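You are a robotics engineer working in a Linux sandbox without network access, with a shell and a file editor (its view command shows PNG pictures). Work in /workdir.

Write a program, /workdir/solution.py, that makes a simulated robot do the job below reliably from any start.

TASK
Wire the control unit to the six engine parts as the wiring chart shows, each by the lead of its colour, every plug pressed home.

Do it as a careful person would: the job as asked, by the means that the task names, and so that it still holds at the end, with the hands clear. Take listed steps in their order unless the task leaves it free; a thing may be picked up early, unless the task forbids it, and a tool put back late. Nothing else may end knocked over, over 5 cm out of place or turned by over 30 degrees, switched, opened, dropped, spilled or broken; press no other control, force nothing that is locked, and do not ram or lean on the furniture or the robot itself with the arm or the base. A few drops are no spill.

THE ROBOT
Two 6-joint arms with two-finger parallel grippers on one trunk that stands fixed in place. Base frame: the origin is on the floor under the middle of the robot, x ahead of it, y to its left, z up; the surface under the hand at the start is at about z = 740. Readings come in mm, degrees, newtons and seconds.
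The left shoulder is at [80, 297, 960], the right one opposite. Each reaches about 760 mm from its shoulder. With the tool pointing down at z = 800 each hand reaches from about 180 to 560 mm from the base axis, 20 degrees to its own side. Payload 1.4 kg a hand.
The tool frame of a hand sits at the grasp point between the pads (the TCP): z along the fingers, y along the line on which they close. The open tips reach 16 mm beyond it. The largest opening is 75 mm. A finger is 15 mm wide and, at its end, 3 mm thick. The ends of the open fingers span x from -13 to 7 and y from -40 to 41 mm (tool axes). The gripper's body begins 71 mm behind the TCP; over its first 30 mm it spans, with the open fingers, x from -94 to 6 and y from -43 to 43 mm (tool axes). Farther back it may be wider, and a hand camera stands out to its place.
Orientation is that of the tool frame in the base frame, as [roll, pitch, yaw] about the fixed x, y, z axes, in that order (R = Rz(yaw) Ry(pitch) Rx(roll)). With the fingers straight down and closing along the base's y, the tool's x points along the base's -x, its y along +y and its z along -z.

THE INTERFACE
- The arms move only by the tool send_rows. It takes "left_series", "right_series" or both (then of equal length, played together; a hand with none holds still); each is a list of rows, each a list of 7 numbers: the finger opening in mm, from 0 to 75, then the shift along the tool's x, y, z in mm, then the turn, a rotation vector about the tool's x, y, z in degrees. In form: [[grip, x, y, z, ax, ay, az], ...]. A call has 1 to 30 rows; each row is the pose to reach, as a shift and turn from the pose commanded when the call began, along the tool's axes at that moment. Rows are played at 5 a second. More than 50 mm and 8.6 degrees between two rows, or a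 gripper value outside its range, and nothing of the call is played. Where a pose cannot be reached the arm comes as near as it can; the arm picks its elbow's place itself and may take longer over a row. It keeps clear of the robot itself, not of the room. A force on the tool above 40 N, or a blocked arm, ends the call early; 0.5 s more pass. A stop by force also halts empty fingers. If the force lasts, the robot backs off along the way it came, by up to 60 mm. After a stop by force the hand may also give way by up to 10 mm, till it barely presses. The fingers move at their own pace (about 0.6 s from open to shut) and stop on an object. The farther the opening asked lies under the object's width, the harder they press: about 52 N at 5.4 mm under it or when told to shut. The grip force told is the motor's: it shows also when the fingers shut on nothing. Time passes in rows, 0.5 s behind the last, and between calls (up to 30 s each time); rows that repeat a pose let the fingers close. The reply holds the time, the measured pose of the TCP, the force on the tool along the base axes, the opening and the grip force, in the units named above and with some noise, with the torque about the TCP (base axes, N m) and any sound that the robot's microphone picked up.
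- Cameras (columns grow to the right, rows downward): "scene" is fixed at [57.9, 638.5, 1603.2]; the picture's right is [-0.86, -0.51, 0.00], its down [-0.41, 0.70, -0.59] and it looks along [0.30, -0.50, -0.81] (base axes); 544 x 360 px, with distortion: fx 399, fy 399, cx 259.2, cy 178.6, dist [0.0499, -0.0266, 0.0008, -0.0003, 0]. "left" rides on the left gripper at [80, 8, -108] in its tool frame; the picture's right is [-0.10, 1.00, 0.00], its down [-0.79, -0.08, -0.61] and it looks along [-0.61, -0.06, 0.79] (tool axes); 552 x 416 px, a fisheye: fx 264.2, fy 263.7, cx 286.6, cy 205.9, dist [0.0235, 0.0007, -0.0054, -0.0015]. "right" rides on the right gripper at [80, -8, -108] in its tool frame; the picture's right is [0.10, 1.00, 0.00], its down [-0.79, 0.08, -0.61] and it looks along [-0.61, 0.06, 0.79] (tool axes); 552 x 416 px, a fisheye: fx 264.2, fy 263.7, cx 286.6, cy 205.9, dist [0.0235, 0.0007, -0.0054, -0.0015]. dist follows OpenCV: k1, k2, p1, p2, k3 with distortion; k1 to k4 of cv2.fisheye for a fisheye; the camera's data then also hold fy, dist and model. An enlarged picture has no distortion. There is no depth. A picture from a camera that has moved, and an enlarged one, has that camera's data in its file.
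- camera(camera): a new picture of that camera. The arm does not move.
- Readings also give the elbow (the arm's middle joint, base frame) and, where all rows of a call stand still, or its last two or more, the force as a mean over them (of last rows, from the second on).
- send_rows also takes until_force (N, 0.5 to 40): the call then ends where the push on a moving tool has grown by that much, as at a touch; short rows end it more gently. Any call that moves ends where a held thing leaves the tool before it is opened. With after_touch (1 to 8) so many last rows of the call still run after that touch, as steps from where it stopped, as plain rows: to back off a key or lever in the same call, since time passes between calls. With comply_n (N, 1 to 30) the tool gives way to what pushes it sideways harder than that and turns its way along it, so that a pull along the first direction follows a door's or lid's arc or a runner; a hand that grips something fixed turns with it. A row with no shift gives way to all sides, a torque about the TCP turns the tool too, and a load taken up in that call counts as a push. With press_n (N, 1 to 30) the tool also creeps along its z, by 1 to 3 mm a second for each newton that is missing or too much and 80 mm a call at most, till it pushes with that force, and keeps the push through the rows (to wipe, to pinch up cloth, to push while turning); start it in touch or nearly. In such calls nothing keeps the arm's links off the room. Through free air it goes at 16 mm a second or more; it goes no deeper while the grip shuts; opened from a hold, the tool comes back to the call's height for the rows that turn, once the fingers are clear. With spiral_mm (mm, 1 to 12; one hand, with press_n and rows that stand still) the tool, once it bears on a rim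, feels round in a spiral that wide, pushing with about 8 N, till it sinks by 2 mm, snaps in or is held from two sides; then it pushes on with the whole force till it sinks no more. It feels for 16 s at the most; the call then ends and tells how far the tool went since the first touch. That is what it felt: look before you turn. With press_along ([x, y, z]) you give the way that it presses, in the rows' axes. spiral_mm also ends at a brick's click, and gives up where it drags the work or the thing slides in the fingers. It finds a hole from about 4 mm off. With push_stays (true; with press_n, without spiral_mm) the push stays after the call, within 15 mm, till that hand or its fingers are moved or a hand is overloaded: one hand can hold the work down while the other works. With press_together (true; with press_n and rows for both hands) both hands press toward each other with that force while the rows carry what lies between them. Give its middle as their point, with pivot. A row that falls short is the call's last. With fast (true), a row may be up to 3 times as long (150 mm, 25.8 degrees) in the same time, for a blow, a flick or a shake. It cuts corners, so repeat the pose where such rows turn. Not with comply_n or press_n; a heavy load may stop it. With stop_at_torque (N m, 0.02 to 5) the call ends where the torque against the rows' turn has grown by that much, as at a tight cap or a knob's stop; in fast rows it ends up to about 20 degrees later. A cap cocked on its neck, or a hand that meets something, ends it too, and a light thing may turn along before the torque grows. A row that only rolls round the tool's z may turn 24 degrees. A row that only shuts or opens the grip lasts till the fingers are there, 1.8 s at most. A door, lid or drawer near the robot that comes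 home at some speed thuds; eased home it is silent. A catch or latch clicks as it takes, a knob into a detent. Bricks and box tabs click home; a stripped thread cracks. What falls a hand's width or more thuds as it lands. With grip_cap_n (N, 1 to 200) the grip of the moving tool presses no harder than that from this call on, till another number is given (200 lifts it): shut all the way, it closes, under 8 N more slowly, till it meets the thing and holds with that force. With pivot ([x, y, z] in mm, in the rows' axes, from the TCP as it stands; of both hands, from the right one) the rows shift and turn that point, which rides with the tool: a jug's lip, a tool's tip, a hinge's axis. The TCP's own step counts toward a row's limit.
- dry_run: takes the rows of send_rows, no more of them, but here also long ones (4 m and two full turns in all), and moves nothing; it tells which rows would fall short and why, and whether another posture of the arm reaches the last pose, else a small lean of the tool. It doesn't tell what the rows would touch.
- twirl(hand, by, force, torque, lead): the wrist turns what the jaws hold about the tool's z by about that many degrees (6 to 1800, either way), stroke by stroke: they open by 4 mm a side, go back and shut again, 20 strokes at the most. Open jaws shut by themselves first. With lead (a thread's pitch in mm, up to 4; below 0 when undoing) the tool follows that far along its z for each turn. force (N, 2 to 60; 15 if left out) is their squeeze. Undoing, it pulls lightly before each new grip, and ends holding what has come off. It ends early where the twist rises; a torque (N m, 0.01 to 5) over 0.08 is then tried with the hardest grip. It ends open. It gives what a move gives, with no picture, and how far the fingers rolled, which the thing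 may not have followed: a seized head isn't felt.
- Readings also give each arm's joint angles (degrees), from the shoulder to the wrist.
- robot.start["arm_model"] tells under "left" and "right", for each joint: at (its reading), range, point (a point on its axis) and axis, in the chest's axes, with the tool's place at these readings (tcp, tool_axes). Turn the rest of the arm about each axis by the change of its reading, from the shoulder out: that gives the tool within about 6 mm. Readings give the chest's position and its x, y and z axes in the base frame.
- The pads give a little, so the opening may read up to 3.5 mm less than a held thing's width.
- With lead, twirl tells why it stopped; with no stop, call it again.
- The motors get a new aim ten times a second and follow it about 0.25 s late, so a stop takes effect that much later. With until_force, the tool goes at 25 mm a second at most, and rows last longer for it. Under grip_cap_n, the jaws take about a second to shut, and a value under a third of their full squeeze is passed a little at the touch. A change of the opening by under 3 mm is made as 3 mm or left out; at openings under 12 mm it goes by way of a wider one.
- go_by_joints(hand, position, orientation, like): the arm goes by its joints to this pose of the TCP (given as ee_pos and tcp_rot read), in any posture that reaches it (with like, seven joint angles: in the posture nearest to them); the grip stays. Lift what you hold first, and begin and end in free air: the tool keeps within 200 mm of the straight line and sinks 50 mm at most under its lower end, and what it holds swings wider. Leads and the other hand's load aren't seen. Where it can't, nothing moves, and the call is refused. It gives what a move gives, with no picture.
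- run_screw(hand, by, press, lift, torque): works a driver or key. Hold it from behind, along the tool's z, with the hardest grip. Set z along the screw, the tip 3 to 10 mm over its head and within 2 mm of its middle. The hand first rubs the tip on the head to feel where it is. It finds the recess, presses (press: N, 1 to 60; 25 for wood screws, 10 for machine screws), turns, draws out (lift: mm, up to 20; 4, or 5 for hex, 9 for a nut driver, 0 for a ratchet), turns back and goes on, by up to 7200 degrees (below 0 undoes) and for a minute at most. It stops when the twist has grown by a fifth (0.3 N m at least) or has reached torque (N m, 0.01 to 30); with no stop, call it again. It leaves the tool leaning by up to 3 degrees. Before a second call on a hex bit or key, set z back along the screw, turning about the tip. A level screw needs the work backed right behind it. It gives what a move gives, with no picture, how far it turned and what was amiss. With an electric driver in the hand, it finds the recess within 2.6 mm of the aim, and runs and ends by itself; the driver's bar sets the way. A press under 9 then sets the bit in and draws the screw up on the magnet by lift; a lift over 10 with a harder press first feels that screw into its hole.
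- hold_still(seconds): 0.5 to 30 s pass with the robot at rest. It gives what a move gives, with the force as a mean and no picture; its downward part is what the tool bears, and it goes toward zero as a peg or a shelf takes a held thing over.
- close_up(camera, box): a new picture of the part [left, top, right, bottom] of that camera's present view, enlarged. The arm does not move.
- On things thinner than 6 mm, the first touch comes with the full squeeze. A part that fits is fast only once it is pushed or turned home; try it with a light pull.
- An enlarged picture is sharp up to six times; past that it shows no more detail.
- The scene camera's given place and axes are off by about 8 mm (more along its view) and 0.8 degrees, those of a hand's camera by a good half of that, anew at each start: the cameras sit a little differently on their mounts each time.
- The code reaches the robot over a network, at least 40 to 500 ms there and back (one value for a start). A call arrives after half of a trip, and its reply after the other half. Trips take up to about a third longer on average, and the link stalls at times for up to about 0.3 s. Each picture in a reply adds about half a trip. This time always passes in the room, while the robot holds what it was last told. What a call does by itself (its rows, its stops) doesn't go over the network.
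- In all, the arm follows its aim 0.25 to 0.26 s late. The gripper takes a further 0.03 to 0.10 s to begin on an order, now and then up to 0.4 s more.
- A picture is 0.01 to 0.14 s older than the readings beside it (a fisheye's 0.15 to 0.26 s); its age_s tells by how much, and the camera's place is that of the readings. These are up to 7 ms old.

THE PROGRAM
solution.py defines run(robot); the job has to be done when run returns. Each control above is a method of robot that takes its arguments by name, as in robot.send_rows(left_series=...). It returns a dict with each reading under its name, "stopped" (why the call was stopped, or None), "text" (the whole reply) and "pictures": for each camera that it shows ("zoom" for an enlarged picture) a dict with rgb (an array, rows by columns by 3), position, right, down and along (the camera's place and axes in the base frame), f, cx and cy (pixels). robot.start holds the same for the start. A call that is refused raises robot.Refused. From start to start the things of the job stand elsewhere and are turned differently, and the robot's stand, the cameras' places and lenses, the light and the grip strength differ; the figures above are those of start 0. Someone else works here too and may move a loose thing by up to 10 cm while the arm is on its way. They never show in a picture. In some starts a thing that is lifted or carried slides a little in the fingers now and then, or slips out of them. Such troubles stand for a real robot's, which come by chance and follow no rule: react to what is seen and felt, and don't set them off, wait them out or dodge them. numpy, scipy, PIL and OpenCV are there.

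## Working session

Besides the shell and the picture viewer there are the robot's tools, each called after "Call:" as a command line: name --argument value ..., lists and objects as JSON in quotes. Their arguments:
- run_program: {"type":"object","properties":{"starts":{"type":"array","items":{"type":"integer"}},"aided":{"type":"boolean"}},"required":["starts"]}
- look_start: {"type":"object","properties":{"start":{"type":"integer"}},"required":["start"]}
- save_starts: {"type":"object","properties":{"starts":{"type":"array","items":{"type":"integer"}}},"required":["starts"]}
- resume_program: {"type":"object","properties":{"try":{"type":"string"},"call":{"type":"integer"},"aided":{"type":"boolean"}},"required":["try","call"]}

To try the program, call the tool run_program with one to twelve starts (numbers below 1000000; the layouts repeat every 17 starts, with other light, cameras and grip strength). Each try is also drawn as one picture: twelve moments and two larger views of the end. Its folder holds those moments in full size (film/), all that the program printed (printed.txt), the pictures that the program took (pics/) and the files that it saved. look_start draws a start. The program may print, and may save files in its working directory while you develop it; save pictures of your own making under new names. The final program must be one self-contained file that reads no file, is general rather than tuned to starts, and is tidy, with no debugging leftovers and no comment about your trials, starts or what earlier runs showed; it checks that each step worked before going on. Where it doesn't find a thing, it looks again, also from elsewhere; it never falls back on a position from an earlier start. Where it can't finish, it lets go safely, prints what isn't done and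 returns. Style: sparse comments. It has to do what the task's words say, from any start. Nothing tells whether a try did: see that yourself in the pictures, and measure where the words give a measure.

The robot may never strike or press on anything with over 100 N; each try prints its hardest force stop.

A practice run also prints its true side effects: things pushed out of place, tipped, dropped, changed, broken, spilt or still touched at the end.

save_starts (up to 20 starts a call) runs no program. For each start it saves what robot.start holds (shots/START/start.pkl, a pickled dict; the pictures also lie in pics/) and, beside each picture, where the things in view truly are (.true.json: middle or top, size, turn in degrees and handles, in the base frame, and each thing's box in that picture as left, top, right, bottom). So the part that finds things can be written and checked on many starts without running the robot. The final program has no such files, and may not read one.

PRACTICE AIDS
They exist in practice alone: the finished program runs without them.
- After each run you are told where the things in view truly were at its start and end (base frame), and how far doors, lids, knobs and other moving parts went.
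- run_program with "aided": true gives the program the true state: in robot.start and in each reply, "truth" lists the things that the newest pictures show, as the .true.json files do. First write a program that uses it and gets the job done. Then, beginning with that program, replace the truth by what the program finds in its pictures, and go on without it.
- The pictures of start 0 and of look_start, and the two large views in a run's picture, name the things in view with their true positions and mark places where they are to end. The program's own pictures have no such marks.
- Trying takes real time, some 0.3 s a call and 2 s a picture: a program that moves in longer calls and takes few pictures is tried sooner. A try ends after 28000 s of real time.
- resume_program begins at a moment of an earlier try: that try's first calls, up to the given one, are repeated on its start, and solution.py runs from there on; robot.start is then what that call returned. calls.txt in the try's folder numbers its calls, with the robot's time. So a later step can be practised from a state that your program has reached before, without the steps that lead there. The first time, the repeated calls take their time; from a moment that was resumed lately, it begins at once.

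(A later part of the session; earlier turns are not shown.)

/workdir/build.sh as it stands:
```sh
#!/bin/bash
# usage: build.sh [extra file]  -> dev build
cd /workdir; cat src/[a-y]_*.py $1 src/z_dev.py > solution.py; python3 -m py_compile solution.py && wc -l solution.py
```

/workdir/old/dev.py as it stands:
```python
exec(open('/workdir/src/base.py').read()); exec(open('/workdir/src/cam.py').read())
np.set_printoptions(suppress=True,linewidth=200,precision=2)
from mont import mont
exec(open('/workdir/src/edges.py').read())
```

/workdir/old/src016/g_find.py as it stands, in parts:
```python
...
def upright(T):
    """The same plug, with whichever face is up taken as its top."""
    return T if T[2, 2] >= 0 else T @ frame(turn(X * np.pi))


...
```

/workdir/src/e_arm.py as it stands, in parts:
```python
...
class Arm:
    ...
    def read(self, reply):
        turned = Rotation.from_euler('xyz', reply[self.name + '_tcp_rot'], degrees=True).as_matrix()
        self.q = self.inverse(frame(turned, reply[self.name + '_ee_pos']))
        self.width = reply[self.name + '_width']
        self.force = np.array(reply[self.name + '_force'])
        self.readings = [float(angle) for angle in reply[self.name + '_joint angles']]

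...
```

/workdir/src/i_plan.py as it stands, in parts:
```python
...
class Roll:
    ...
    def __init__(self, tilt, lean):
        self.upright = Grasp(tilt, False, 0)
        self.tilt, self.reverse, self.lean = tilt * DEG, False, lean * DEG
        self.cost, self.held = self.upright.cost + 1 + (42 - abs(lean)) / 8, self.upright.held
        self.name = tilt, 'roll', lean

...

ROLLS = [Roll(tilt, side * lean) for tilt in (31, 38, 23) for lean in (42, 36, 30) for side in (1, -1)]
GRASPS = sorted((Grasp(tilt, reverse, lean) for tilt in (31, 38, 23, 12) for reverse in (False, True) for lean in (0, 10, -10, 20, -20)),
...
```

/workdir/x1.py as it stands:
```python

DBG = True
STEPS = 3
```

```bash
cd /workdir && sed -n 1,330p src/k_job.py
```

```text
# ---------------------------------------------------------------- the job

DEPTH = 12.5
HOME = 1.1
SNUG = .8
PUSHES = (22, 28, 34, 38)
SEEN_OFF = np.array([2., -.3, -1.2])
STATIONS = (460, 230, 0, -230, -460)
STEPS = 80


class Job:
    def __init__(self, robot):
        self.arms = left, right = [Arm(robot, name) for name in ('left', 'right')]
        left.partner, right.partner = right, left
        self.calibration = Calibration(self.arms)
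        self.room = Room(self.calibration)
        self.planner = Planner(self.room, self.arms)
        self.parked, self.active = set(), right
        self.map = self.staged = self.passed = None
        self.expected, self.laid, self.tried = {}, {}, []
        self.counts, self.layers = Counter(), dict.fromkeys(CHART, 0)
        self.plug = self.held = self.other = None

    # ---- getting about and looking

    def travel(self, arm, goal, grip=None):
        if arm.partner not in self.parked:
            self.park(arm.partner)
        self.parked.discard(arm)
        self.active = arm
        if arm.room(arm.solve(goal)) < 0:
            raise Trouble(f'the {arm.name} arm cannot reach that far')
        arm.follow(self.room.route(arm, goal, max(arm.width, grip or 0), (130, 130)), grip, rest=1)
        if not arm.synced and goal[2, 3] > TABLE + 120:
            arm.sync()

    def park(self, arm):
        goal = frame(tool_axes(25 * DEG * arm.side, 12 * DEG), (290, 440 * arm.side, 1010))
        arm.follow(self.room.route(arm, goal, arm.width, (150, 150)))
        self.parked.add(arm)

    def sight(self, arm, slack):
        """Adds a sight of the bench to the calibration, if it is seen well."""
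        view = arm.look()
        if not self.calibration.count(arm):
            T, information, share = search_bench(view) or (None, None, 0)
        else:
            T = fit_bench(view, inv(view.pose) @ self.room.bench, self.room.seated_plugs(), slack)[0]
            T, information, share = fit_bench(view, T, self.room.seated_plugs(), 4)
        if self.room.bench is not None and T is not None: log('sight', share, difference(self.room.bench, view.pose @ T) / (1, 1, 1, DEG, DEG, DEG))
        if share > .45:
            self.calibration.add(view, T, information)

    def calibrate(self, arm):
        s = arm.side
        for x, y, z in ((350, 50 + 100 * s, 945), (320, 50 + 160 * s, 920), (380, 50 + 60 * s, 975), (330, 200 * s, 960)):
            self.travel(arm, frame(tool_axes(0, 38 * DEG), (x, y, z)), 75)
            self.sight(arm, 20)
            if arm not in self.calibration.fingers:
                place, share = fit_fingers(arm.zoom(apply(inv(arm.mount), (0, 0, 5)), 55))
                log('fingers', share, place)
                if share > .5:
                    self.calibration.fingers[arm] = place
            if self.calibration.count(arm) and arm in self.calibration.fingers:
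                break
        else:
            raise Trouble(f'the {arm.name} camera has no good view of the bench')
        for p, heading, tilt, slack in (((-180, 200 * s, 150), 0, 42, 20), ((-130, -30 * s, 120), 45, 40, 12),
                                        ((-130, 30 * s, 120), -45, 40, 8), ((-100, 110 * s, 180), 0, 15, 8)):
            p = apply(self.room.bench, p) - Y * (self.room.bench[1, 3] - 150 * s) * .5
            goal = frame(tool_axes(heading * DEG, tilt * DEG), p)
            if arm.room(arm.solve(goal)) > 0:
                self.travel(arm, goal)
                self.sight(arm, slack)

    def overlook(self, y, slack=0):
        """Takes a camera to where it looks down on the table round this y of the map."""
        x, y, _ = self.room.on_table((-265, np.clip(y, -480, 480)))
        if abs(self.active.pose[1, 3] - y) < slack:
            return self.active
        arm = self.active if y * self.active.side > 40 else self.arms[int(y < 0)]
        for tilt, ahead in ((8, 0), (12, 0), (16, 20), (20, 30), (16, 60), (20, 80), (28, 0)):
            goal = frame(tool_axes(0, tilt * DEG), (x + ahead, y, 985))
            if arm.room(arm.solve(goal)) > 4 * DEG:
                break
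        self.travel(arm, goal, 75)
        return arm

    def survey(self, stations=STATIONS):
        self.map = Survey(self.room)
        for y in stations[::self.active.side]:
            self.map.add(self.overlook(y).look())
        return self.map

    def locate(self, colour):
        """The loose plugs of a colour."""
        wanted, plugs = len(self.room.free_sockets(colour)), []
        for stations in [self.expected.get(colour, 0.)], STATIONS:
            for full, place in self.survey(stations).blobs(colour)[:wanted + 2]:
                plug = Plug(colour, self.room.on_table(place, BODY[2]))
                if len(plugs) == wanted or full < .55 and plugs or any(norm(plug.place - other.place) < 16 for other in plugs):
                    continue
                arm = self.overlook(place[1], 170)
                if plug.look(arm, 14) and all(norm(plug.place - other.place) > 12 for other in plugs):
                    plugs.append(plug)
            if len(plugs) == wanted:
                break
        return plugs

    # ---- leads

    def haul(self, arm, corners, colour, least, stride):
        """Follows a path with a lead in the fingers; one that does not come along freely is put back."""
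        path = [q for a, b in zip([arm.q] + corners, corners) for q in arm.steps(a, b, stride)]
        for first in range(0, len(path), 5):
            part = path[first:first + 5]
            arm.follow(part, stride=40)
            lag = norm(arm.pose[:3, 3] - arm.true_pose(part[-1])[:3, 3])
            if lag > 12: log('lag', lag, arm.force)
            if arm.width < least:
                raise Trouble(f'the {colour} lead slipped out of the fingers')
            if lag > 20:
                arm.follow(path[:first + 4][::-1], stride=36)
                self.let_go(arm)
                raise Trouble(f'the {colour} lead is caught')

    def find_cable(self, arm, colour, pinch):
        """The pinch's pose, moved to where the cable is seen from close by."""
        goal, shape = pinch.pose, pinch.shape
        shifts = np.mgrid[-40:41, -40:41].reshape(2, -1).T
        for _ in range(3):
            self.travel(arm, shifted(goal, Z * 48), PINCH_OPENING)
            near = Survey(self.room)
            near.add(arm.look())
            fits = on_map(cv2.GaussianBlur(near.cables[colour], (0, 0), 1), shape + shifts[:, None]).mean(1)
            crowding = ramp(on_map(near.gaps(set(CHART) - {colour}), shape[2] + shifts), 16, 6)
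            best = (fits - norm(shifts) / 100 - .3 * crowding).argmax()
            log('recentre', fits[best], shifts[best], crowding[best])
            goal, shape = shifted(goal, self.room.bench[:3, :2] @ shifts[best]), shape + shifts[best]
            if fits[best] < .4 or self.room.clearance(arm, goal, PINCH_OPENING) < 0:
                break
            if norm(shifts[best]) < 14:
                return goal
        raise Trouble(f'the {colour} lead is no longer there')

    def move_lead(self, move):
        colour, pinch, path = move.colour, move.pinch, move.path
        arm = pinch.arm
        log('PLAN', 'hop' if move.passing else 'stage' if self.staged == colour else 'park', colour, arm.name, pinch.place, pinch.goal)
        self.tried.append(pinch.place)
        goal = self.find_cable(arm, colour, pinch)
        arm.glide(shifted(goal, Z * 30), stride=7)
        for rise in (16, 6, -2.5):
            arm.creep(goal[:3, 3] + Z * rise - arm.pose[:3, 3], 4)
        for _ in range(2):
            if arm.pose[2, 3] - arm.true_pose(arm.aim)[2, 3] > 14 or arm.pose[2, 3] - goal[2, 3] > 1.2:
                break
            arm.creep(-3 * Z)
        arm.set_grip(0)
        log('pinch', arm.width, arm.pose[:3, 3] - goal[:3, 3], arm.force)
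        if not 1.2 < arm.width < 5.5:
            raise Trouble(f'the fingers did not get the {colour} cable alone')
        self.expected[colour] = move.plugs[1]
        self.layers[colour] = max(self.layers.values()) + 1
        self.haul(arm, path[:7], colour, .4, 24)
        arm.play([arm.aim] * 4)
        arm.follow(path[7:-1] + levelled(arm, *path[-2:]), stride=16, rest=1)
        self.tried.pop()
        self.passed = colour if move.passing else None
        self.let_go(arm, PINCH_OPENING)

    def lies_over(self, mover, upper, lower):
        """Whether one lead hides the other at their crossings; in doubt, the one moved last lies on top."""
        votes = []
        for place, *stretches in mover.crossings(upper, lower)[:3]:
            arm = self.overlook(place[1], 60)
            view = arm.zoom(apply(inv(arm.pose @ arm.mount), self.room.on_table(place)), 50)
            votes.append(covered(view, self.room, lower, stretches[1]) - covered(view, self.room, upper, stretches[0]))
            log('over', upper, lower, place, votes[-1])
        return bool(votes) and np.clip(votes, -4, 4).sum() > 1 - 2 * np.sign(self.layers[upper] - self.layers[lower])

    def uppermost(self, mover, colour, below=()):
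        """The lead to move first so that this one comes free."""
        for other in mover.loose:
            if other not in (colour, *below) and self.lies_over(mover, other, colour):
                return self.uppermost(mover, other, (colour, *below))
        return colour

    def arrange(self, colour):
        """Makes one move toward this lead's lying on top, ready to be wired, with no other lead in its way."""
        mover = Mover(self.planner, self.survey())
        if not mover.legs[colour]:
            raise Trouble(f'no loose {colour} plug in sight')
        self.expected[colour] = mover.legs[colour][0][0, 1]
        for other in mover.blockers(colour) * (colour in mover.loose) + [colour]:
            first = self.uppermost(mover, other) if self.counts['cleared', colour, other] < 4 else colour
            if colour != first and self.counts['cleared', colour, first] < 4:
                self.counts['cleared', colour, first] += 1
                move = mover.plan(first, False, first != self.passed and mover.must_cross(first), self.tried)
                if move and (first != other or not mover.idle(move)):
                    return self.move_lead(move)
        self.counts['staged', colour] += 1
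        patient = self.counts['staged', colour] < 4
        move = mover.plan(colour, True, patient and colour != self.passed, self.tried)
        if not move:
            self.staged = colour
            self.counts['staged', colour] += 3
            raise Trouble(f'no way to move the {colour} lead')
        self.staged = None if move.passing else colour
        try:
            self.move_lead(move)
        except Trouble:
            self.staged = None if patient else colour
            raise

    # ---- plugs

    def over(self, arm, plug, grasp, rise, offset=0.):
        """The grasp's pose, raised and shifted along the plug."""
        T = shifted(grasp.tool(plug.pose), Z * rise + unit(plug.pose[:3, 0] * (1, 1, 0)) * offset)
        if self.room.clearance(arm, T, OPENING) < -1:
            raise Trouble(f'no room for the hand at the {plug.colour} plug')
        return T

    def approach(self, arm, plug, grasp):
        """Brings the open fingers over a plug, looking at it twice on the way."""
        tool = partial(self.over, arm, plug, grasp)
        self.travel(arm, tool(48), OPENING)
        if not plug.look(arm, 14):
            raise Trouble(f'the {plug.colour} plug is no longer there')
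        arm.glide(tool(34), stride=7)
        arm.creep(tool(22)[:3, 3] - arm.pose[:3, 3], 5)
        if not plug.look(arm, 6) or norm(difference(arm.pose, tool(22))[3:]) > 15 * DEG:
            raise Trouble(f'the {plug.colour} plug has moved')

    def straddle(self, arm, plug, grasp, repeats):
        """Lowers the fingers beside a plug; tells whether they had to come down behind it."""
        tool = partial(self.over, arm, plug, grasp)
        crowding, offset, rise = plug.landing()
        if repeats:
            offset, rise = (offset, -24, 0, 22)[repeats % 4], 4
        if offset:
            arm.creep(tool(20, offset)[:3, 3] - arm.pose[:3, 3], 5)
        for goal in [tool(rise + 9, offset), tool(rise, offset)] + [tool(rise, offset / 3)] * bool(offset):
            arm.creep(goal[:3, 3] - arm.pose[:3, 3], 4)
        arm.settle(tool(rise)[:3, 3])
        log('down', crowding, offset, rise, difference(plug.pose, shifted(plug.pose, arm.pose[:3, 3] - tool(rise)[:3, 3]))[:3], arm.force)
        if tool(rise)[2, 3] - arm.pose[2, 3] < -4:
            raise Trouble(f'the fingers do not get down beside the {plug.colour} plug')
        return offset < 0

    def tip_over(self, arm, plug, roll):
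        """Tips a plug that lies on edge into the jaws and, holding it lightly, lays it flat."""
        goal, stroke, heading = self.over(arm, plug, roll, 0)[:3, 3], roll.stroke(plug.pose), heading_of(plug.pose)
        arm.set_grip(roll.WIDTH)
        for point in (goal + Z * 12, goal + Z * 7, goal + Z * 3, goal - Z * 3, goal + stroke / 2 - Z, goal + stroke - Z * 4):
            arm.creep(point - arm.pose[:3, 3])
            log('tip', about(2, -heading) @ (arm.pose[:3, 3] - goal), arm.force, arm.width)
        dbg(arm)
        arm.set_grip(0, 3)
        log('light', arm.width)
        if arm.width < 18:
            raise Trouble(f'the {plug.colour} plug did not tip over')
        plug.pose = lying((arm.pose @ roll.held)[:3, 3], heading)
        arm.creep(Z * 5)
        arm.glide(self.over(arm, plug, roll.upright, 9), stride=12)
        plug.pose = lying((arm.pose @ roll.held)[:3, 3], heading)
        arm.settle(roll.upright.tool(plug.pose)[:3, 3] - Z)
        log('flat', arm.width, arm.pose[:3, 3] - roll.upright.tool(plug.pose)[:3, 3], arm.force)
        plug.pose = lying((arm.pose @ roll.held)[:3, 3], heading)
        dbg(arm)

    def pick(self, arm, plug, grasp, repeats):
        """Takes the plug under the fingers and lifts it clear of the table."""
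        behind = False
        if grasp in ROLLS:
            self.tip_over(arm, plug, grasp)
        else:
            behind = self.straddle(arm, plug, grasp, repeats)
        held = inv(arm.pose) @ plug.pose
        arm.set_grip(0)
        log('grip', arm.width)
        if not (17.5 < arm.width < 20.3 or 11.5 < arm.width < 14.5):
            raise Trouble(f'the {plug.colour} plug is not held squarely')
        along = unit(held[:3, 0] * (1, 0, 1))
        across = np.c_[along, Y, np.cross(along, Y)] @ about(0, np.pi / 2 * (arm.width < 16))
        self.plug, self.held = plug, frame(across, held[:3, 3] * (1, 0, 1))
        nose = apply(inv(self.room.bench), apply(plug.pose, X * NOSE_TIP))[0]
        back = -plug.pose[:3, 0] * 26 * (plug.covered() or behind) - X * max(nose + 42, 0)
        if norm(back):
            arm.creep(back * (1, 1, 0) + Z * 7, 7)
        arm.creep(Z * 45, 9)
        self.check_held(arm, arm.zoom(apply(inv(arm.mount), self.held[:3, 3]), 40))

    def check_held(self, arm, view):
        """Measures how the plug sits between the fingers."""
        T = inv(arm.mount) @ self.held
        spread = [8, .7, 8, .02, .1, .02] if arm.width > 16 else [8, 8, .7, .02, .02, .1]
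        score, start = match_held(view, T, self.plug.colour)
        fits = [fit_plug(view, pose, self.plug.colour, spread, 2, frame(pose[:3, :3], T[:3, 3])) for pose in (T, start)]
        fit, share = fits[int(fits[1][1] > fits[0][1] + .03)]
        log('held', score, fits[0][1], fits[1][1], difference(T, fit) / (1, 1, 1, DEG, DEG, DEG), arm.width)
        if arm.width < 10 or score + share < .5 or share < .33:
            raise Trouble(f'the {self.plug.colour} plug does not sit in the fingers')
        self.held = arm.mount @ fit

    def carry(self, arm, goal):
        self.haul(arm, self.room.route(arm, goal, OPENING, (100, 100)), self.plug.colour, 10, 22)

    def lay_down(self, arm):
        colour, earlier = self.plug.colour, self.laid.setdefault(self.plug.colour, [])
        goal = self.planner.resting_place(arm, self.plug, self.held, self.other, self.map.gaps(set(CHART) - {colour}), earlier)
        earlier.append(self.room.mapped((goal @ self.held)[:3, 3]))
        log('lay', earlier[-1], np.array(attitude(goal @ self.held)) / DEG, arm.width)
        self.carry(arm, shifted(goal, Z * 30))
        for rise in (12, 1.5):
            arm.creep(goal[:3, 3] + Z * rise - arm.pose[:3, 3], 5)
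        self.expected[colour] = earlier[-1][1]
        self.let_go(arm)

    def let_go(self, arm, grip=OPENING - 3):
        self.plug = None
        arm.set_grip(grip)
        arm.creep(Z * 45 - X * 10, 8)

    def measure(self, arm, name, socket):
        """Measures the socket's place and the plug's seat in the fingers in one enlarged picture."""
        camera, mouth = arm.pose @ arm.mount, frame(p=Y * SOCKETS[name])
        view = arm.zoom((apply(inv(camera) @ socket, Z * 4) + apply(inv(arm.mount), self.held[:3, 3])) / 2, 44)
```

```bash
cd /workdir && sed -n 330,610p src/k_job.py; cat src/z_dev.py
```

```text
        view = arm.zoom((apply(inv(camera) @ socket, Z * 4) + apply(inv(arm.mount), self.held[:3, 3])) / 2, 44)
        self.check_held(arm, view)
        bench = socket @ inv(mouth)
        T, _, share = fit_bench(view, inv(camera) @ bench, self.room.seated_plugs() + [inv(bench) @ arm.pose @ self.held], 3)
        log('bench', share, difference(socket, camera @ T @ mouth) / (1, 1, 1, DEG, DEG, DEG))
        if share > .4:
            socket = frame(socket[:3, :3], (camera @ T @ mouth)[:3, 3])
        log('nose', self.nose(arm, socket), difference(socket, arm.pose @ self.held)[3:] / DEG, arm.force)
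        return socket

    def nose(self, arm, socket):
        """How far the nose is into the socket, to its left and above its middle."""
        return apply(inv(socket) @ arm.pose @ self.held, X * NOSE_TIP) - SEEN_OFF

    def press(self, arm, start, depths, forces):
        """Presses along the socket, one row for each depth beyond the start and its force."""
        way, point = self.room.bench[:3, 0], apply(self.held, NOSE)
        aims = [arm.leaning(arm.inverse(shifted(start, way * depth)), point, way * force) for depth, force in zip(depths, forces)]
        before = arm.pose
        try:
            arm.play(aims)
        except Trouble as trouble:
            log('press stop', trouble)
        log('press', max(forces), arm.pose[:3, 3] - before[:3, 3], arm.force, 'snap' in arm.sounds and 'snap')

    def entered(self, arm, socket):
        depth, side, up = self.nose(arm, socket)
        return depth > 0 and abs(side) < (2.2 if depth > 2.4 else 1.2) and abs(up) < 1.6

    def insert(self, arm, name):
        socket = self.room.bench @ frame(p=Y * SOCKETS[name])
        # The approach slants where the first joint would otherwise stand still, within its play.
        azimuth = arm.solve(self.room.socket(name) @ inv(self.held))[0]
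        slant = np.copysign(max(.4 - abs(azimuth), 0), azimuth)

        def target(gap):
            return np.array([-gap, slant * max(gap - 3, 0), -.2])

        def tool(gap):
            return socket @ frame(p=target(gap) - X * NOSE_TIP) @ inv(self.held)

        def advance(gap, gain=1.):
            arm.creep(socket[:3, :3] @ ((target(gap) - self.nose(arm, socket)) * (1, gain, gain)))

        self.carry(arm, tool(64))
        self.sight(arm, 5)
        socket = self.measure(arm, name, self.room.bench @ frame(p=Y * SOCKETS[name]))
        for tries in range(1, 5):
            if not self.planner.serves(arm, name, self.held, 2):
                break
            arm.glide(tool(48), stride=4)
            advance(35)
            for gap, gain in ((23, 1), (12, .9), (3.5, .8)):
                socket = self.measure(arm, name, socket)
                if abs(difference(socket, arm.pose @ self.held)[3]) > 1.3 * DEG:
                    arm.glide(tool(gap + 9), stride=4)
                    socket = self.measure(arm, name, socket)
                advance(gap, gain)
            socket = self.measure(arm, name, socket)
            if np.abs(self.nose(arm, socket)[1:]).max() < 3:
                advance(-1.5, .8)
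                log('touch', self.nose(arm, socket))
                socket, start = self.feel_in(arm, name, socket)
                if not self.entered(arm, socket):
                    self.press(arm, start, (1, 0, 0), (3, 1, 0))
                elif self.press_home(arm, name, socket, start, PUSHES[:tries]):
                    self.room.seated[name] = self.plug.colour
                    return self.let_go(arm)
                elif self.nose(arm, socket)[0] > 6:
                    self.let_go(arm)
                    return self.audit([name])
            for gap in (10, 60):
                arm.creep(socket[:3, 0] * (-gap - self.nose(arm, socket)[0]), 3 if gap < 20 else 8)
            arm.glide(tool(64))
        raise Trouble(f'the {self.plug.colour} plug does not go into socket {name}')

    def feel_in(self, arm, name, socket):
        """Presses lightly, and slides a nose that bears on the rim toward the opening."""
        start = arm.forward(arm.aim)
        self.press(arm, start, np.linspace(0, 2, 6), (1, 2, 3, 4, 5, 5))
        socket = self.measure(arm, name, socket)
        for _ in range(3):
            miss = self.nose(arm, socket) * (0, 1, 1)
            if self.entered(arm, socket) or norm(miss) > 5:
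                break
            start = shifted(start, -socket[:3, :3] @ miss)
            self.press(arm, start, (1, 0, 0, 1, 2, 2), (2, 0, 0, 3, 5, 5))
            socket = self.measure(arm, name, socket)
        return socket, start

    def press_home(self, arm, name, socket, start, pushes):
        """Presses harder and harder until the plug snaps in, and tells whether it did."""
        arm.heard('snap')
        for top in pushes:
            way = np.clip(DEPTH - self.nose(arm, socket)[0], 3, 9)
            rising, falling = np.linspace(6, top, 7), np.linspace(top, 0, 7)[1:]
            self.press(arm, start, np.r_[np.linspace(2, way, 7), [way] * 9], np.r_[rising, top, top, falling, 0])
            if arm.heard('snap'):
                return True
            socket, start = self.measure(arm, name, socket), arm.forward(arm.q)
            if not self.entered(arm, socket):
                break
        return False

    # ---- checking

    def protrusion(self, name):
        """How far the right plug stands out of a socket, seen from aside, or None if it is not seen there."""
        plug, colour, gaps = frame(p=(-BODY[0], SOCKETS[name], 0)), COLOURS[name], []
        for arm, goal in islice(self.planner.outlooks(name, self.active), 3):
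            self.travel(arm, goal, 75)
            back = inv(arm.pose @ arm.mount)
            view = arm.zoom(apply(back @ self.room.socket(name), X * 10), 55)
            T, _, sure = fit_bench(view, back @ self.room.bench, self.room.seated_plugs() + [plug], 6)
            score, start = Patch(view, (T @ plug)[:3, 3], colour).match(T @ plug, 12)
            fit, share = fit_plug(view, start, colour, [8, 1, 1, .05, .05, .08], prior=T @ plug, seated=True)
            gap = HOME - difference(T @ plug, fit)[0]
            log('audit', name, arm.name, sure, score, share, difference(T @ plug, fit) / (1, 1, 1, DEG, DEG, DEG))
            if score + share > .7 and share > .35:
                gaps.append(gap)
                if sure > .5 and share > .5 and gaps == [gap] and gap < SNUG:
                    return gap
        return np.median(gaps) if gaps else None

    def press_again(self, name, gap, pushes):
        """Takes hold of a plug that sticks in its socket and presses it home."""
        arm, grasp = self.planner.servers(name)[0]
        self.travel(arm, self.room.socket(name, gap) @ inv(grasp.held) @ frame(p=-50 * Z), OPENING)
        self.sight(arm, 5)
        goal = self.room.socket(name, gap) @ inv(grasp.held)
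        for back in (28, 14, 5, 0):
            arm.creep(apply(goal, -back * Z) - arm.pose[:3, 3], 4)
        arm.set_grip(0)
        log('again', arm.width, arm.pose[:3, 3] - goal[:3, 3])
        if arm.width < 17:
            raise Trouble(f'the fingers missed the plug in socket {name}')
        self.plug, self.held = Plug(COLOURS[name], goal[:3, 3]), grasp.held
        try:
            socket = self.measure(arm, name, self.room.bench @ frame(p=Y * SOCKETS[name]))
            self.press_home(arm, name, socket, arm.forward(arm.q), pushes)
        finally:
            self.let_go(arm)

    def audit(self, names):
        """Looks whether plugs are home in these sockets, and presses those that stand out."""
        for name in names:
            gap = self.protrusion(name)
            for tries in (1, 2, 3):
                if gap is None or gap < SNUG + .3 * tries - .3 and name in self.room.seated:
                    break
                log('TROUBLE audit', name, gap)
                self.room.seated[name] = COLOURS[name]
                self.attempt(self.press_again, name, max(gap, 0), PUSHES[:tries])
                gap = self.protrusion(name)
            if gap is None or gap > 2:
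                log('TROUBLE audit: not home', name, gap)
                self.room.seated.pop(name, None)

    # ---- the whole

    def choose(self, plugs):
        """The cheapest way to take one of a lead's loose plugs."""
        options = [(np.inf, *[None] * 6)]
        for plug in plugs:
            other = next((other for other in plugs if other is not plug), None)
            repeats = sum(norm(place - self.room.mapped(plug.place)) < 15 for place in self.tried)
            options += [(cost + 3 * repeats, plug, other, repeats, *way) for cost, *way in self.planner.options(plug, other)]
        return min(options, key=lambda option: option[0])

    def advance(self, colour):
        """Takes the next step toward wiring a lead."""
        whole = len(self.room.free_sockets(colour)) == 2
        if whole and self.staged != colour:
            return self.arrange(colour)
        plugs = self.locate(colour)
        if len(plugs) < len(self.room.free_sockets(colour)) and self.counts['pressed', colour]:
            self.counts['pressed', colour] = 0
            return self.audit(CHART[colour])
        for _ in range(3):
            cost, plug, other, repeats, arm, grasp, name = self.choose(plugs)
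            log('best', cost, name)
            if cost > 9 and (plug is None or self.counts['staged', colour] < 3 + self.counts['failed', colour] / 2):
                self.staged = None
                return self.arrange(colour)
            log('PLAN', colour, self.room.mapped(plug.place), heading_of(plug.pose) / DEG, arm.name, grasp.name, name, cost)
            seemed = on_edge(plug.pose)
            self.tried.append(self.room.mapped(plug.place))
            self.approach(arm, plug, grasp)
            if on_edge(plug.pose) == seemed:
                break
            self.tried.pop()
        else:
            raise Trouble(f'the {colour} plug is not seen clearly')
        seats = [self.room.socket(name)[:3, 3] for name in CHART[colour] if name in self.room.seated]
        self.other = (seats + [(other or plug).place])[0]
        self.pick(arm, plug, grasp, repeats)
        self.tried.pop()
        if name is None or arm.width < 16 or not self.planner.serves(arm, name, self.held, 2):
            return self.lay_down(arm)
        self.counts['pressed', colour] += 1
        self.insert(arm, name)
        log('SEATED', name)
        self.expected[colour] = self.room.mapped(self.other)[1]
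        self.tried.clear()
        self.laid.clear()

    def recover(self):
        """Lays down what the hand holds and lifts it clear."""
        arm = self.active
        if self.plug is not None and arm.width > 10:
            with suppress(Trouble):
                gap = apply(inv(self.room.bench) @ arm.pose @ self.held, X * NOSE_TIP)[0]
                if gap > -45:
                    arm.creep(-self.room.bench[:3, 0] * (gap + 45), 4)
                return self.lay_down(arm)
        if arm.grip < 10 and arm.width > .4 and arm.pose[2, 3] > TABLE + 35:
            place = np.clip(self.room.mapped(arm.pose[:3, 3]), (-230, -540), (-110, 540))
            path = dangling(self.room, arm, [(self.room.on_table(place, 25), heading_of(arm.pose) + np.pi)])
            if path:
                arm.follow(path, stride=15)
        if arm.grip < 10 or arm.pose[2, 3] < TABLE + 90:
            self.let_go(arm)

    def attempt(self, step, *arguments):
        """Takes a step and tells whether it worked; if not, the hand is freed for another try."""
        try:
            step(*arguments)
            return True
        except Trouble as trouble:
            log('TROUBLE', trouble)
        for _ in range(2):
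            try:
                self.recover()
                break
            except Trouble as trouble:
                log('TROUBLE in recover', trouble)
                self.plug = None
        return False

    def prepare(self):
        for arm in self.arms[::-1]:
            if not any(self.attempt(self.calibrate, arm) for _ in range(3)):
                raise Trouble(f'the {arm.name} camera does not make out the bench')
        log('BENCH', self.room.bench[:3, 3])

    def wire(self):
        checked = False
        for _ in range(STEPS):
            left = [colour for colour in ORDER if self.room.free_sockets(colour)]
            if any([arm.heard('pop') for arm in self.arms]) or not left:
                if checked:
                    return
                checked = self.attempt(self.audit, sorted(self.room.seated, key=SOCKETS.get)) and len(self.room.seated) == len(SOCKETS)
                continue
            colour = min(left, key=lambda colour: self.counts['steps', colour] // 20)
            self.counts['steps', colour] += 1
            self.counts['failed', colour] += not self.attempt(self.advance, colour)

    def finish(self):
        for arm in self.arms:
            any(self.attempt(self.park, arm) for _ in range(3))
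        missing = [f'{COLOURS[name]} plug in socket {name}' for name in SOCKETS if name not in self.room.seated]
        print('Not done: ' + ', '.join(missing) + '.' if missing else 'All twelve plugs are home.')


def run(robot):
    job = Job(robot)
    try:
        job.prepare()
        job.wire()
    except Trouble as trouble:
        print(f'Giving up: {trouble}.')
    job.finish()

# ---- development wrapper
import pickle, traceback, glob, os, copy, time as _time
_OUT = None
def _r(v):
    if isinstance(v, (float, np.floating)): return round(float(v), 2)
    if isinstance(v, (list, tuple)): return '(' + ' '.join(str(_r(x)) for x in v) + ')'
    return v
def log(*a):
    if _OUT is not None:
        with np.printoptions(suppress=True, precision=2, linewidth=200):
            print(f'[{len(_REC.calls)}]', *[_r(v) for v in a], file=_OUT, flush=True)

DBG = globals().get('DBG', False)
def dbg(arm):
    if DBG: arm.zoom(apply(inv(arm.mount), (0, 0, 12)), 36)

def _strip(r):
    r = dict(r)
    r['pictures'] = {k: {a: b for a, b in p.items() if a != 'rgb'} for k, p in r.get('pictures', {}).items()}
    return r

def _load(d):
    start, calls = pickle.load(open(d + '/log.pkl', 'rb'))
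    fs = sorted((f for f in glob.glob(d + '/pics/*.png') if '/000_' not in f), key=lambda f: int(f.split('/')[-1].split('_')[0]))
    todo = [p for c in calls if c[0] in ('camera', 'close_up') for p in c[2].get('pictures', {}).values() if 'file' not in p]
    for p, f in zip(todo, fs[len(fs) - len(todo):]): p['file'] = f
    return start, calls

_ARM = 'errors aim way grip synced q width force readings sounds'.split()
def _dump(job):
    c = job.calibration; n = job.arms.index
    return copy.deepcopy(dict(arms=[{k: getattr(a, k) for k in _ARM} for a in job.arms], sights=[(n(s[0]), *s[1:]) for s in c.sights],
        fingers={n(a): v for a, v in c.fingers.items()}, bench=c.bench, seated=job.room.seated, parked=[n(a) for a in job.parked], active=n(job.active),
        job={k: getattr(job, k) for k in 'staged passed expected laid tried counts layers'.split() if hasattr(job, k)}))
def _restore(job, s):
    A = job.arms; c = job.calibration
    for a, d in zip(A, s['arms']): a.__dict__.update(d)
    c.sights = [(A[x[0]], *x[1:]) for x in s['sights']]; c.fingers = {A[k]: v for k, v in s['fingers'].items()}; c.bench = s['bench']
    job.room.seated = s['seated']; job.parked = {A[k] for k in s['parked']}; job.active = A[s['active']]; job.__dict__.update(s['job'])

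class Recorder:
    def __init__(s, robot, start, past):
        s.robot, s.start, s.Refused, s.calls, s.past = robot, start, robot.Refused, list(past), past
    def __getattr__(s, name):
        def call(**kw):
            try:
                r = getattr(s.robot, name)(**kw)
            except s.Refused as e:
                s.calls.append((name, kw, {'refused': str(e)})); raise
            s.calls.append((name, kw, _strip(r)))
            return r
        return call

_STATES = {}
_advance = Job.advance
def _adv(self, colour):
    _STATES[len(_REC.calls)] = _dump(self); log('STEP', colour)
    return _advance(self, colour)
Job.advance = _adv
_audit = Job.audit
def _aud(self, names):
    _STATES[len(_REC.calls)] = _dump(self); log('STEP audit')
    return _audit(self, names)
Job.audit = _aud

_run = run
def run(robot):
    global _OUT, _REC
    start, past = robot.start, []
    if robot.start['time_s'] > 0:
        for line in open('/workdir/resume.txt'):
            d, n = line.split()
            start, past = _load('/workdir/runs/' + d); past = past[:int(n)]
            last = [c[2]['time_s'] for c in past if 'time_s' in c[2]][-1]
            if abs(last - robot.start['time_s']) < .2: break
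        else: raise SystemError('no such state')
        state = pickle.load(open('/workdir/runs/' + d + '/states.pkl', 'rb'))[int(n)]
        Job.prepare = lambda job: _restore(job, state)
    _OUT = open('out.txt', 'w'); _REC = Recorder(robot, start, past)
    t = _time.process_time()
    try:
        _run(_REC)
    except Exception:
        print(traceback.format_exc()[-400:]); traceback.print_exc(file=_OUT)
    finally:
        log('cpu', _time.process_time() - t)
        pickle.dump((start, _REC.calls), open('log.pkl', 'wb')); pickle.dump(_STATES, open('states.pkl', 'wb')); _OUT.close()
```

```bash
cd /workdir && ./build.sh x1.py && cat t52.py && cat summ.py && cat key.sh rng.sh && cat maps.py
```

```text
2286 solution.py
"""t52.py RUN cols scale lo hi : zooms of a resumed or whole run between calls"""
from dev import *
d=glob.glob('/workdir/runs/'+sys.argv[1])[0]; start,calls=pickle.load(open(d+'/log.pkl','rb'))
fs=sorted((f for f in glob.glob(d+'/pics/*.png') if '/000_' not in f),key=lambda f:int(f.split('/')[-1].split('_')[0]))
todo=[(i,p) for i,c in enumerate(calls) if c[0] in('camera','close_up') for p in c[2].get('pictures',{}).values() if 'file' not in p]
ims=[]
for (i,p),f in zip(todo,fs[len(fs)-len(todo):]):
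    if any(int(lo)<=i+1<=int(hi) for lo,hi in zip(sys.argv[4::2],sys.argv[5::2])):
        im=cv2.imread(f)[::-1,::-1]; s=float(sys.argv[3])*416/im.shape[0]; im=cv2.resize(im,None,fx=s,fy=s,interpolation=cv2.INTER_AREA)
        im=(255*(im/255.)**.7).astype(np.uint8); cv2.putText(im,str(i+1),(3,14),0,.5,(0,255,255),2); ims.append(im)
mont(ims,'v/m.png',int(sys.argv[2]),rot=False)
import sys,glob,re,collections
for d in sorted(glob.glob('runs/'+sys.argv[1]+'_*'),key=lambda d:int(d.split('start')[1])):
    L=open(d+'/out.txt').read().split('\n'); n=int(d.split('start')[1]); out=[]
    for l in L:
        w=l.split()
        if len(w)<2: continue
        if w[1]=='PLAN' and w[2] in('park','stage','hop'): out.append(w[2][0]+w[3][0].upper())
        elif w[1]=='SEATED': out.append('+'+w[2][:2])
        elif w[1]=='lay': out.append('lay'+('E' if float(w[-1])<16 else ''))
        elif w[1]=='TROUBLE': out.append('!'+w[0]+' '.join(w[2:])[:60].replace('the ','')+'!')
        elif w[1]=='HEARD' and w[2]!='snap': out.append('*'+w[0]+' '.join(w[2:]))
        elif 'Error' in l: out.append(l)
        elif w[1]=='cpu': out.append(w[0])
    print(n,f'L{n%17}',' '.join(out)[:int(sys.argv[2]) if len(sys.argv)>2 else 700],'|',open(d+'/printed.txt').read().strip()[-60:].replace('All twelve plugs are home.','OK'))
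#!/bin/bash
# key.sh RUNDIR : key lines
grep -hE "PLAN|TROUBLE|SEATED|lay |REGRIP|order|stop|cpu|pop|Error|Refused|BENCH" runs/$1/out.txt | cut -c1-150
#!/bin/bash
# rng.sh RUN lo hi [grep pattern]
awk -v lo=$2 -v hi=$3 '{n=substr($1,2)+0; if(n>=lo&&n<=hi)print}' runs/$1/out.txt | grep -E "${4:-.}" | cut -c1-140 | head -45
"""maps.py RUN lo hi: every survey (wide pictures in a row of overviews) as a picture strip"""
from dev import *
import copy
_z=open('/workdir/src/z_dev.py').read(); exec(_z[_z.index('_ARM ='):_z.index('class Recorder')])
def at(d,n=10**9):
    """job in the saved state at or before call n, and a generator of views"""
    rb=Replay(d); job=Job(rb); S=pickle.load(open(rb.d+'/states.pkl','rb')); k=max(k for k in S if k<=n); _restore(job,S[k]); rb.i=k
    def gen(want):
        for i,(n,kw,r) in enumerate(rb.calls):
            if n in('camera','close_up'):
                if i in want: yield i,View(picture(rb.d,i,rb.calls)[1],job.arms[kw['camera']=='right'])
            elif 'left_width' in r:
                for a in job.arms: a.read(r)
    return job,gen,rb
if __name__=='__main__':
  ims=[]
  for d,lo,hi in zip(*[iter(sys.argv[1:])]*3):
    job,gen,rb=at(d); calls=rb.calls
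    idx=[i for i,c in enumerate(calls) if c[0]=='camera' and max(int(lo),26)<=i<=int(hi) and c[1]['camera']!='scene']
    rgb=None; last=-9
    def flush():
        if rgb is not None:
            o=np.clip(rgb,0,255).astype(np.uint8)[28:205,20:660,::-1][::-1,::-1].copy(); o=cv2.resize(o,None,fx=1.2,fy=1.2); cv2.putText(o,f'{d[-2:]} {last}',(3,14),0,.5,(0,255,255),1); ims.append(o)
    for i,v in gen(idx):
        if v.arm.pose[2,3]<930 or v.width<60: continue
        if i-last>4: flush(); rgb=np.zeros((*CELLS.shape[:2],3),np.float32); rng=np.full(CELLS.shape[:2],700.)
        last=i
        P=apply(inv(v.pose)@job.room.bench,np.dstack([CELLS,np.full(CELLS.shape[:2],-44.7)])); ok=norm(P)<rng; ok[ok]=v.sees(P[ok],4.)
        rgb[ok]=sample(v.rgb,v.project(P))[ok]; rng[ok]=norm(P)[ok]
    flush()
  mont(ims,'v/m.png',2,rot=False)
```

Call:
resume_program --try "031_start62" --call 530

```text
start 62: the program ran to its end; ended at 1219 s after 129 calls; force stops 0; side effects: none; picture: runs/034_start62/film.png
truly, at the start (base frame, mm): blue lead middle [486.0, -127.0, 781.0]; blue plug middle [438.0, -32.0, 747.0], turned 29.0 degrees; blue plug middle [478.0, -10.0, 747.0], turned 29.0 degrees; red lead middle [387.0, -37.0, 743.0]; red plug middle [397.0, 93.0, 747.0], turned -14.0 degrees; red plug middle [442.0, 81.0, 747.0], turned -14.0 degrees; yellow lead middle [332.0, -221.0, 743.0]; yellow plug middle [259.0, -113.0, 747.0], turned 24.0 degrees; yellow plug middle [301.0, -94.0, 747.0], turned 24.0 degrees; green lead middle [313.0, 415.0, 743.0]; green plug middle [252.0, 300.0, 747.0], turned 162.0 degrees; green plug middle [296.0, 286.0, 747.0], turned 162.0 degrees; orange lead middle [270.0, 162.0, 743.0]; orange plug middle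 [263.0, 32.0, 747.0], turned -173.0 degrees; orange plug middle [308.0, 38.0, 747.0], turned -173.0 degrees; white lead middle [467.0, 362.0, 769.0]
truly, at the end (base frame, mm): blue lead middle [366.0, 115.0, 773.0]; blue plug middle [420.0, 84.0, 751.0], turned -142.0 degrees; blue plug middle [479.0, 190.0, 788.0], turned 90.0 degrees; red lead middle [381.0, 298.0, 763.0]; red plug middle [479.0, 452.0, 788.0], turned -90.0 degrees; red plug middle [479.0, 150.0, 788.0], turned -90.0 degrees; yellow lead middle [332.0, -221.0, 743.0]; yellow plug middle [259.0, -113.0, 747.0], turned 24.0 degrees; yellow plug middle [301.0, -95.0, 747.0], turned 23.0 degrees; green lead middle [357.0, 12.0, 745.0]; green plug middle [373.0, -133.0, 747.0], turned -159.0 degrees; green plug middle [472.0, -56.0, 747.0], turned -143.0 degrees; orange lead middle [422.0, -426.0, 745.0]; orange plug middle [295.0, -475.0, 747.0], turned -80.0 degrees; orange plug middle [295.0, -414.0, 747.0], turned -81.0 degrees; white lead middle [283.0, 631.0, 744.0]
Not done: blue plug in socket AIR, green plug in socket OXYGEN, yellow plug in socket 3, green plug in socket 4, orange plug in socket 5, white plug in socket 6, yellow plug in socket CRANK, white plug in socket COIL, orange plug in socket THROTTLE.
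```

```bash
cd /workdir && cut -c1-150 runs/034_start62/out.txt | grep -vE "bench|held|nose|press" | head -90
```

```text
[530] STEP blue
[533] inspect blue 0.75 0.53 [338.04  66.79 750.95] [-95.39  -1.55 -36.75]
[534] inspect blue 0.62 0.46 [373.66 124.71 750.23] [-98.09  -0.66 -22.49]
[534] best 3.39 AIR
[534] PLAN blue [-111.14   28.22] -98.09 left (12 False 0) AIR 3.39
[536] inspect blue 0.57 0.61 [369.98 121.08 753.03] [-107.11   -9.54   83.79]
[539] inspect blue 0.65 0.66 [372.56 119.91 751.78] [-106.91   -7.04   87.51]
[539] best 7.65 1
[539] PLAN blue [-146.84  -29.66] -95.39 left (31 False 0) 1 7.65
[541] inspect blue 0.38 0.7 [332.17  59.29 750.45] [-103.72   -0.21   88.52]
[544] inspect blue 0.28 0.74 [334.05  58.23 749.03] [-103.9    -0.2    89.77]
[544] best 9.56 1
[544] PLAN blue [-150.83  -38.21] -103.9 left (23 roll -30) 1 9.56
[546] inspect blue 0.64 0.92 [331.76  61.89 752.86] [-102.22   -4.58   89.55]
[549] inspect blue 0.48 0.82 [334.01  63.61 754.26] [-101.58   -5.68   88.55]
[551] tip [ 0.74 -0.84 14.49] [-1.5  0.9  1. ] 23.9
[552] tip [-0.42 -0.33  7.57] [-1.9  0.9  0.5] 23.9
[553] tip [-1.09 -0.72  2.76] [-2.9  0.6  1.9] 23.9
[554] tip [ 0.33 -0.65  2.04] [-1.  -0.3  2.6] 23.9
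[555] tip [ -0.07 -15.38  -4.2 ] [ 3.4 -1.3  2.6] 23.8
[556] tip [  0.58 -16.41  -4.13] [ 4.5 -0.2  2.6] 23.8
[558] light 22.4
[563] flat 19.9 [ 2.2  -0.92  3.03] [0.1 0.6 9.5]
[565] grip 19.2
[575] sight 0.85 [ 0.12  0.38  0.51 -0.05  1.61  0.12]
[586] touch [1.22 0.18 0.37]
[589] HEARD snap
[591] SEATED 1
[591] STEP blue
[594] inspect blue 0.52 0.46 [360.87 132.02 747.83] [-114.24    0.3    -0.68]
[594] best 1.62 AIR
[594] PLAN blue [-123.97   35.56] -114.24 left (23 False 0) AIR 1.62
[596] inspect blue 0.49 0.96 [360.19 128.11 749.46] [-113.33   -0.12   88.87]
[599] inspect blue 0.18 0.87 [359.8  126.67 750.92] [-113.16   -2.97   89.11]
[599] best 12.41 None
[599] PLAN blue [-125.05   30.21] -113.16 left (31 False 0) None 12.41
[601] inspect blue 0.18 0.86 [359.75 126.87 750.32] [-113.06   -3.26   89.  ]
[604] inspect blue 0.17 0.9 [360.23 127.23 751.19] [-113.15   -2.16   89.09]
[609] down 0.0 0 0.0 [-0.04  1.67 -1.46] [1.5 0.1 4. ]
[610] grip 13.1
[612] lay [-70.   0.] [-13.46  -0.    90.  ] 13.1
[623] STEP blue
[626] inspect blue 0.58 0.99 [411.68 101.55 748.53] [-39.07   0.88  84.58]
[626] best 1.99 AIR
[626] PLAN blue [-73.21   5.01] -39.07 left (31 roll 42) AIR 1.99
[628] inspect blue 0.52 0.78 [415.1  101.23 751.  ] [-39.33   0.23  83.61]
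[631] inspect blue 0.41 0.77 [415.95 102.59 751.2 ] [-39.11   0.57  83.79]
[633] tip [-4.9   0.61 10.93] [-1.6  2.   2. ] 24.3
[634] tip [0.58 1.03 6.21] [-1.2  2.1  1.5] 24.3
[635] tip [0.01 0.45 2.61] [-1.7  0.5  1.8] 24.3
[636] tip [0.52 0.88 0.5 ] [-2.2  2.   2.9] 24.3
[637] tip [ 4.13  4.68 -0.67] [-2.6  0.7  4.1] 24.3
[638] tip [ 5.77 11.26 -0.71] [-0.8 -2.3  2.5] 24.3
[640] light 21.7
[645] flat 13.9 [ 4.36 -2.86  1.77] [-0.6 -0.7  4.8]
[647] grip 12.9
[650] TROUBLE the blue plug does not sit in the fingers
[650] lay [-85.   0.] [-14.01   0.   -90.  ] 12.9
[659] cpu 12.64
```

```bash
cd /workdir && python3 t52.py 034_start62 5 0.62 546 566 626 652
```

```text
(no output)
```

View /workdir/v/m.png

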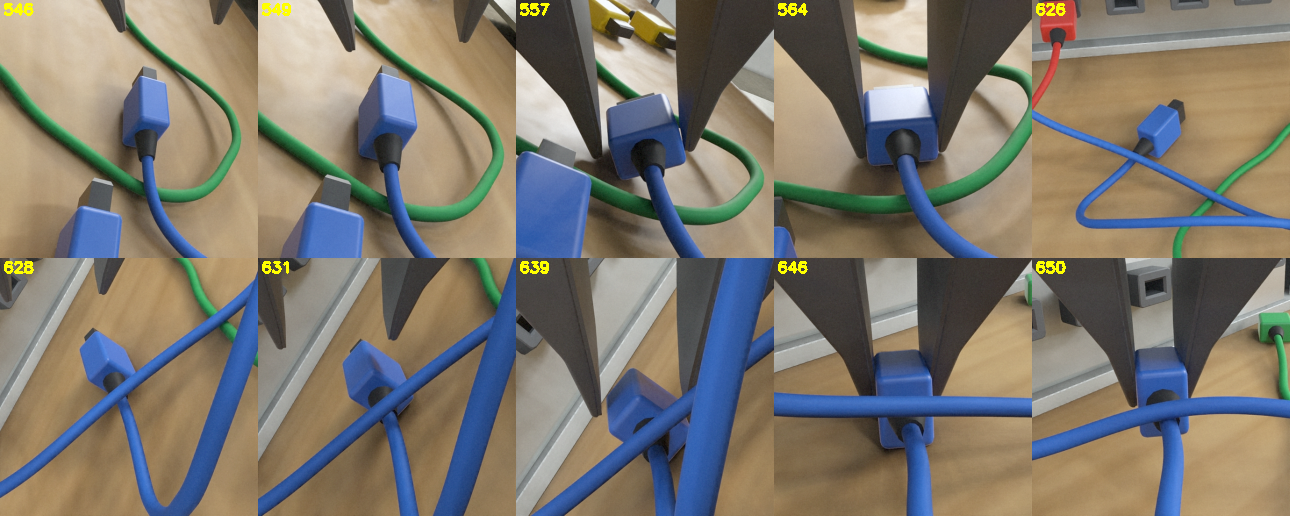

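```bash
cd /workdir && grep -hE "roll|tip|light|flat|grip" runs/033_start62/out.txt | cut -c1-120
python3 - <<'E'
import re
p='src/i_plan.py'; s=open(p).read()
s=s.replace("self.upright.cost + 1 + (42 - abs(lean)) / 8","self.upright.cost + 1 + abs(abs(lean) - 30) / 8")
s=s.replace("for lean in (42, 36, 30) for side","for lean in (30, 36, 24) for side")
open(p,'w').write(s)
p='src/k_job.py'; s=open(p).read()
s=s.replace("goal + stroke / 2 - Z, goal + stroke - Z * 4):","goal + stroke / 2 - Z, goal + stroke * .9 - Z * 4, goal + stroke - Z * 5):")
open(p,'w').write(s)
E
./build.sh x1.py
```

```text
[544] PLAN blue [-150.76  -38.23] -103.88 left (23 roll -30) 1 9.59
[551] tip [ 2.11  1.86 13.99] [-0.2  0.   2.4] 23.9
[552] tip [-0.65  0.69  3.81] [-0.1 -0.9  1.9] 23.9
[553] tip [0.68 0.64 3.09] [ 0.9 -0.4  4.4] 23.9
[554] tip [ -0.8  -16.25  -3.69] [ 4.5 -2.4  3.5] 23.8
[555] tip [ -0.27 -17.22  -3.73] [ 3.6 -0.9  4.5] 23.8
[557] light 22.8
[562] flat 19.8 [ 0.17 -0.91  4.29] [0.  1.3 2.9]
[564] grip 19.2
[610] grip 13.1
[629] PLAN blue [-93.33  -2.31] -40.64 left (31 roll 42) AIR 2.42
[636] tip [-4.27 -0.59  8.27] [-2.3  1.4  3.1] 23.6
[637] tip [-0.89  1.84  1.79] [-1.5  1.6  1.9] 23.6
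[638] tip [3.47 1.46 1.32] [-0.6  2.1  2.3] 23.6
[639] tip [5.34 4.81 1.07] [ 0.1 -0.9  2.2] 23.6
[640] tip [ 3.89 13.97 -1.02] [ 0.3 -2.2  3.8] 23.6
[642] light 21.5
[647] flat 19.8 [ 5.58 -2.95  2.45] [-0.8  0.1  2.2]
[649] grip 19.0
2286 solution.py
```

Call:
resume_program --try "031_start62" --call 530

```text
start 62: the program ran to its end; ended at 1213 s after 125 calls; force stops 0; side effects: none; picture: runs/035_start62/film.png
truly, at the start (base frame, mm): blue lead middle [486.0, -127.0, 781.0]; blue plug middle [438.0, -32.0, 747.0], turned 29.0 degrees; blue plug middle [478.0, -10.0, 747.0], turned 29.0 degrees; red lead middle [387.0, -37.0, 743.0]; red plug middle [397.0, 93.0, 747.0], turned -14.0 degrees; red plug middle [442.0, 81.0, 747.0], turned -14.0 degrees; yellow lead middle [332.0, -221.0, 743.0]; yellow plug middle [259.0, -113.0, 747.0], turned 24.0 degrees; yellow plug middle [301.0, -94.0, 747.0], turned 24.0 degrees; green lead middle [313.0, 415.0, 743.0]; green plug middle [252.0, 300.0, 747.0], turned 162.0 degrees; green plug middle [296.0, 286.0, 747.0], turned 162.0 degrees; orange lead middle [270.0, 162.0, 743.0]; orange plug middle [263.0, 32.0, 747.0], turned -173.0 degrees; orange plug middle [308.0, 38.0, 747.0], turned -173.0 degrees; white lead middle [467.0, 362.0, 769.0]
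truly, at the end (base frame, mm): blue lead middle [346.0, 250.0, 761.0]; blue plug middle [479.0, 356.0, 788.0], turned 90.0 degrees; blue plug middle [418.0, 93.0, 752.0], turned -66.0 degrees; red lead middle [381.0, 298.0, 764.0]; red plug middle [479.0, 452.0, 788.0], turned -90.0 degrees; red plug middle [479.0, 150.0, 788.0], turned -91.0 degrees; yellow lead middle [332.0, -221.0, 743.0]; yellow plug middle [259.0, -113.0, 747.0], turned 24.0 degrees; yellow plug middle [301.0, -95.0, 747.0], turned 23.0 degrees; green lead middle [343.0, 25.0, 749.0]; green plug middle [366.0, -115.0, 747.0], turned -155.0 degrees; green plug middle [461.0, -41.0, 747.0], turned -137.0 degrees; orange lead middle [422.0, -426.0, 745.0]; orange plug middle [295.0, -475.0, 747.0], turned -80.0 degrees; orange plug middle [295.0, -414.0, 747.0], turned -81.0 degrees; white plug middle [347.0, 527.0, 753.0], turned -147.0 degrees
Not done: green plug in socket OXYGEN, blue plug in socket 1, yellow plug in socket 3, green plug in socket 4, orange plug in socket 5, white plug in socket 6, yellow plug in socket CRANK, white plug in socket COIL, orange plug in socket THROTTLE.
```

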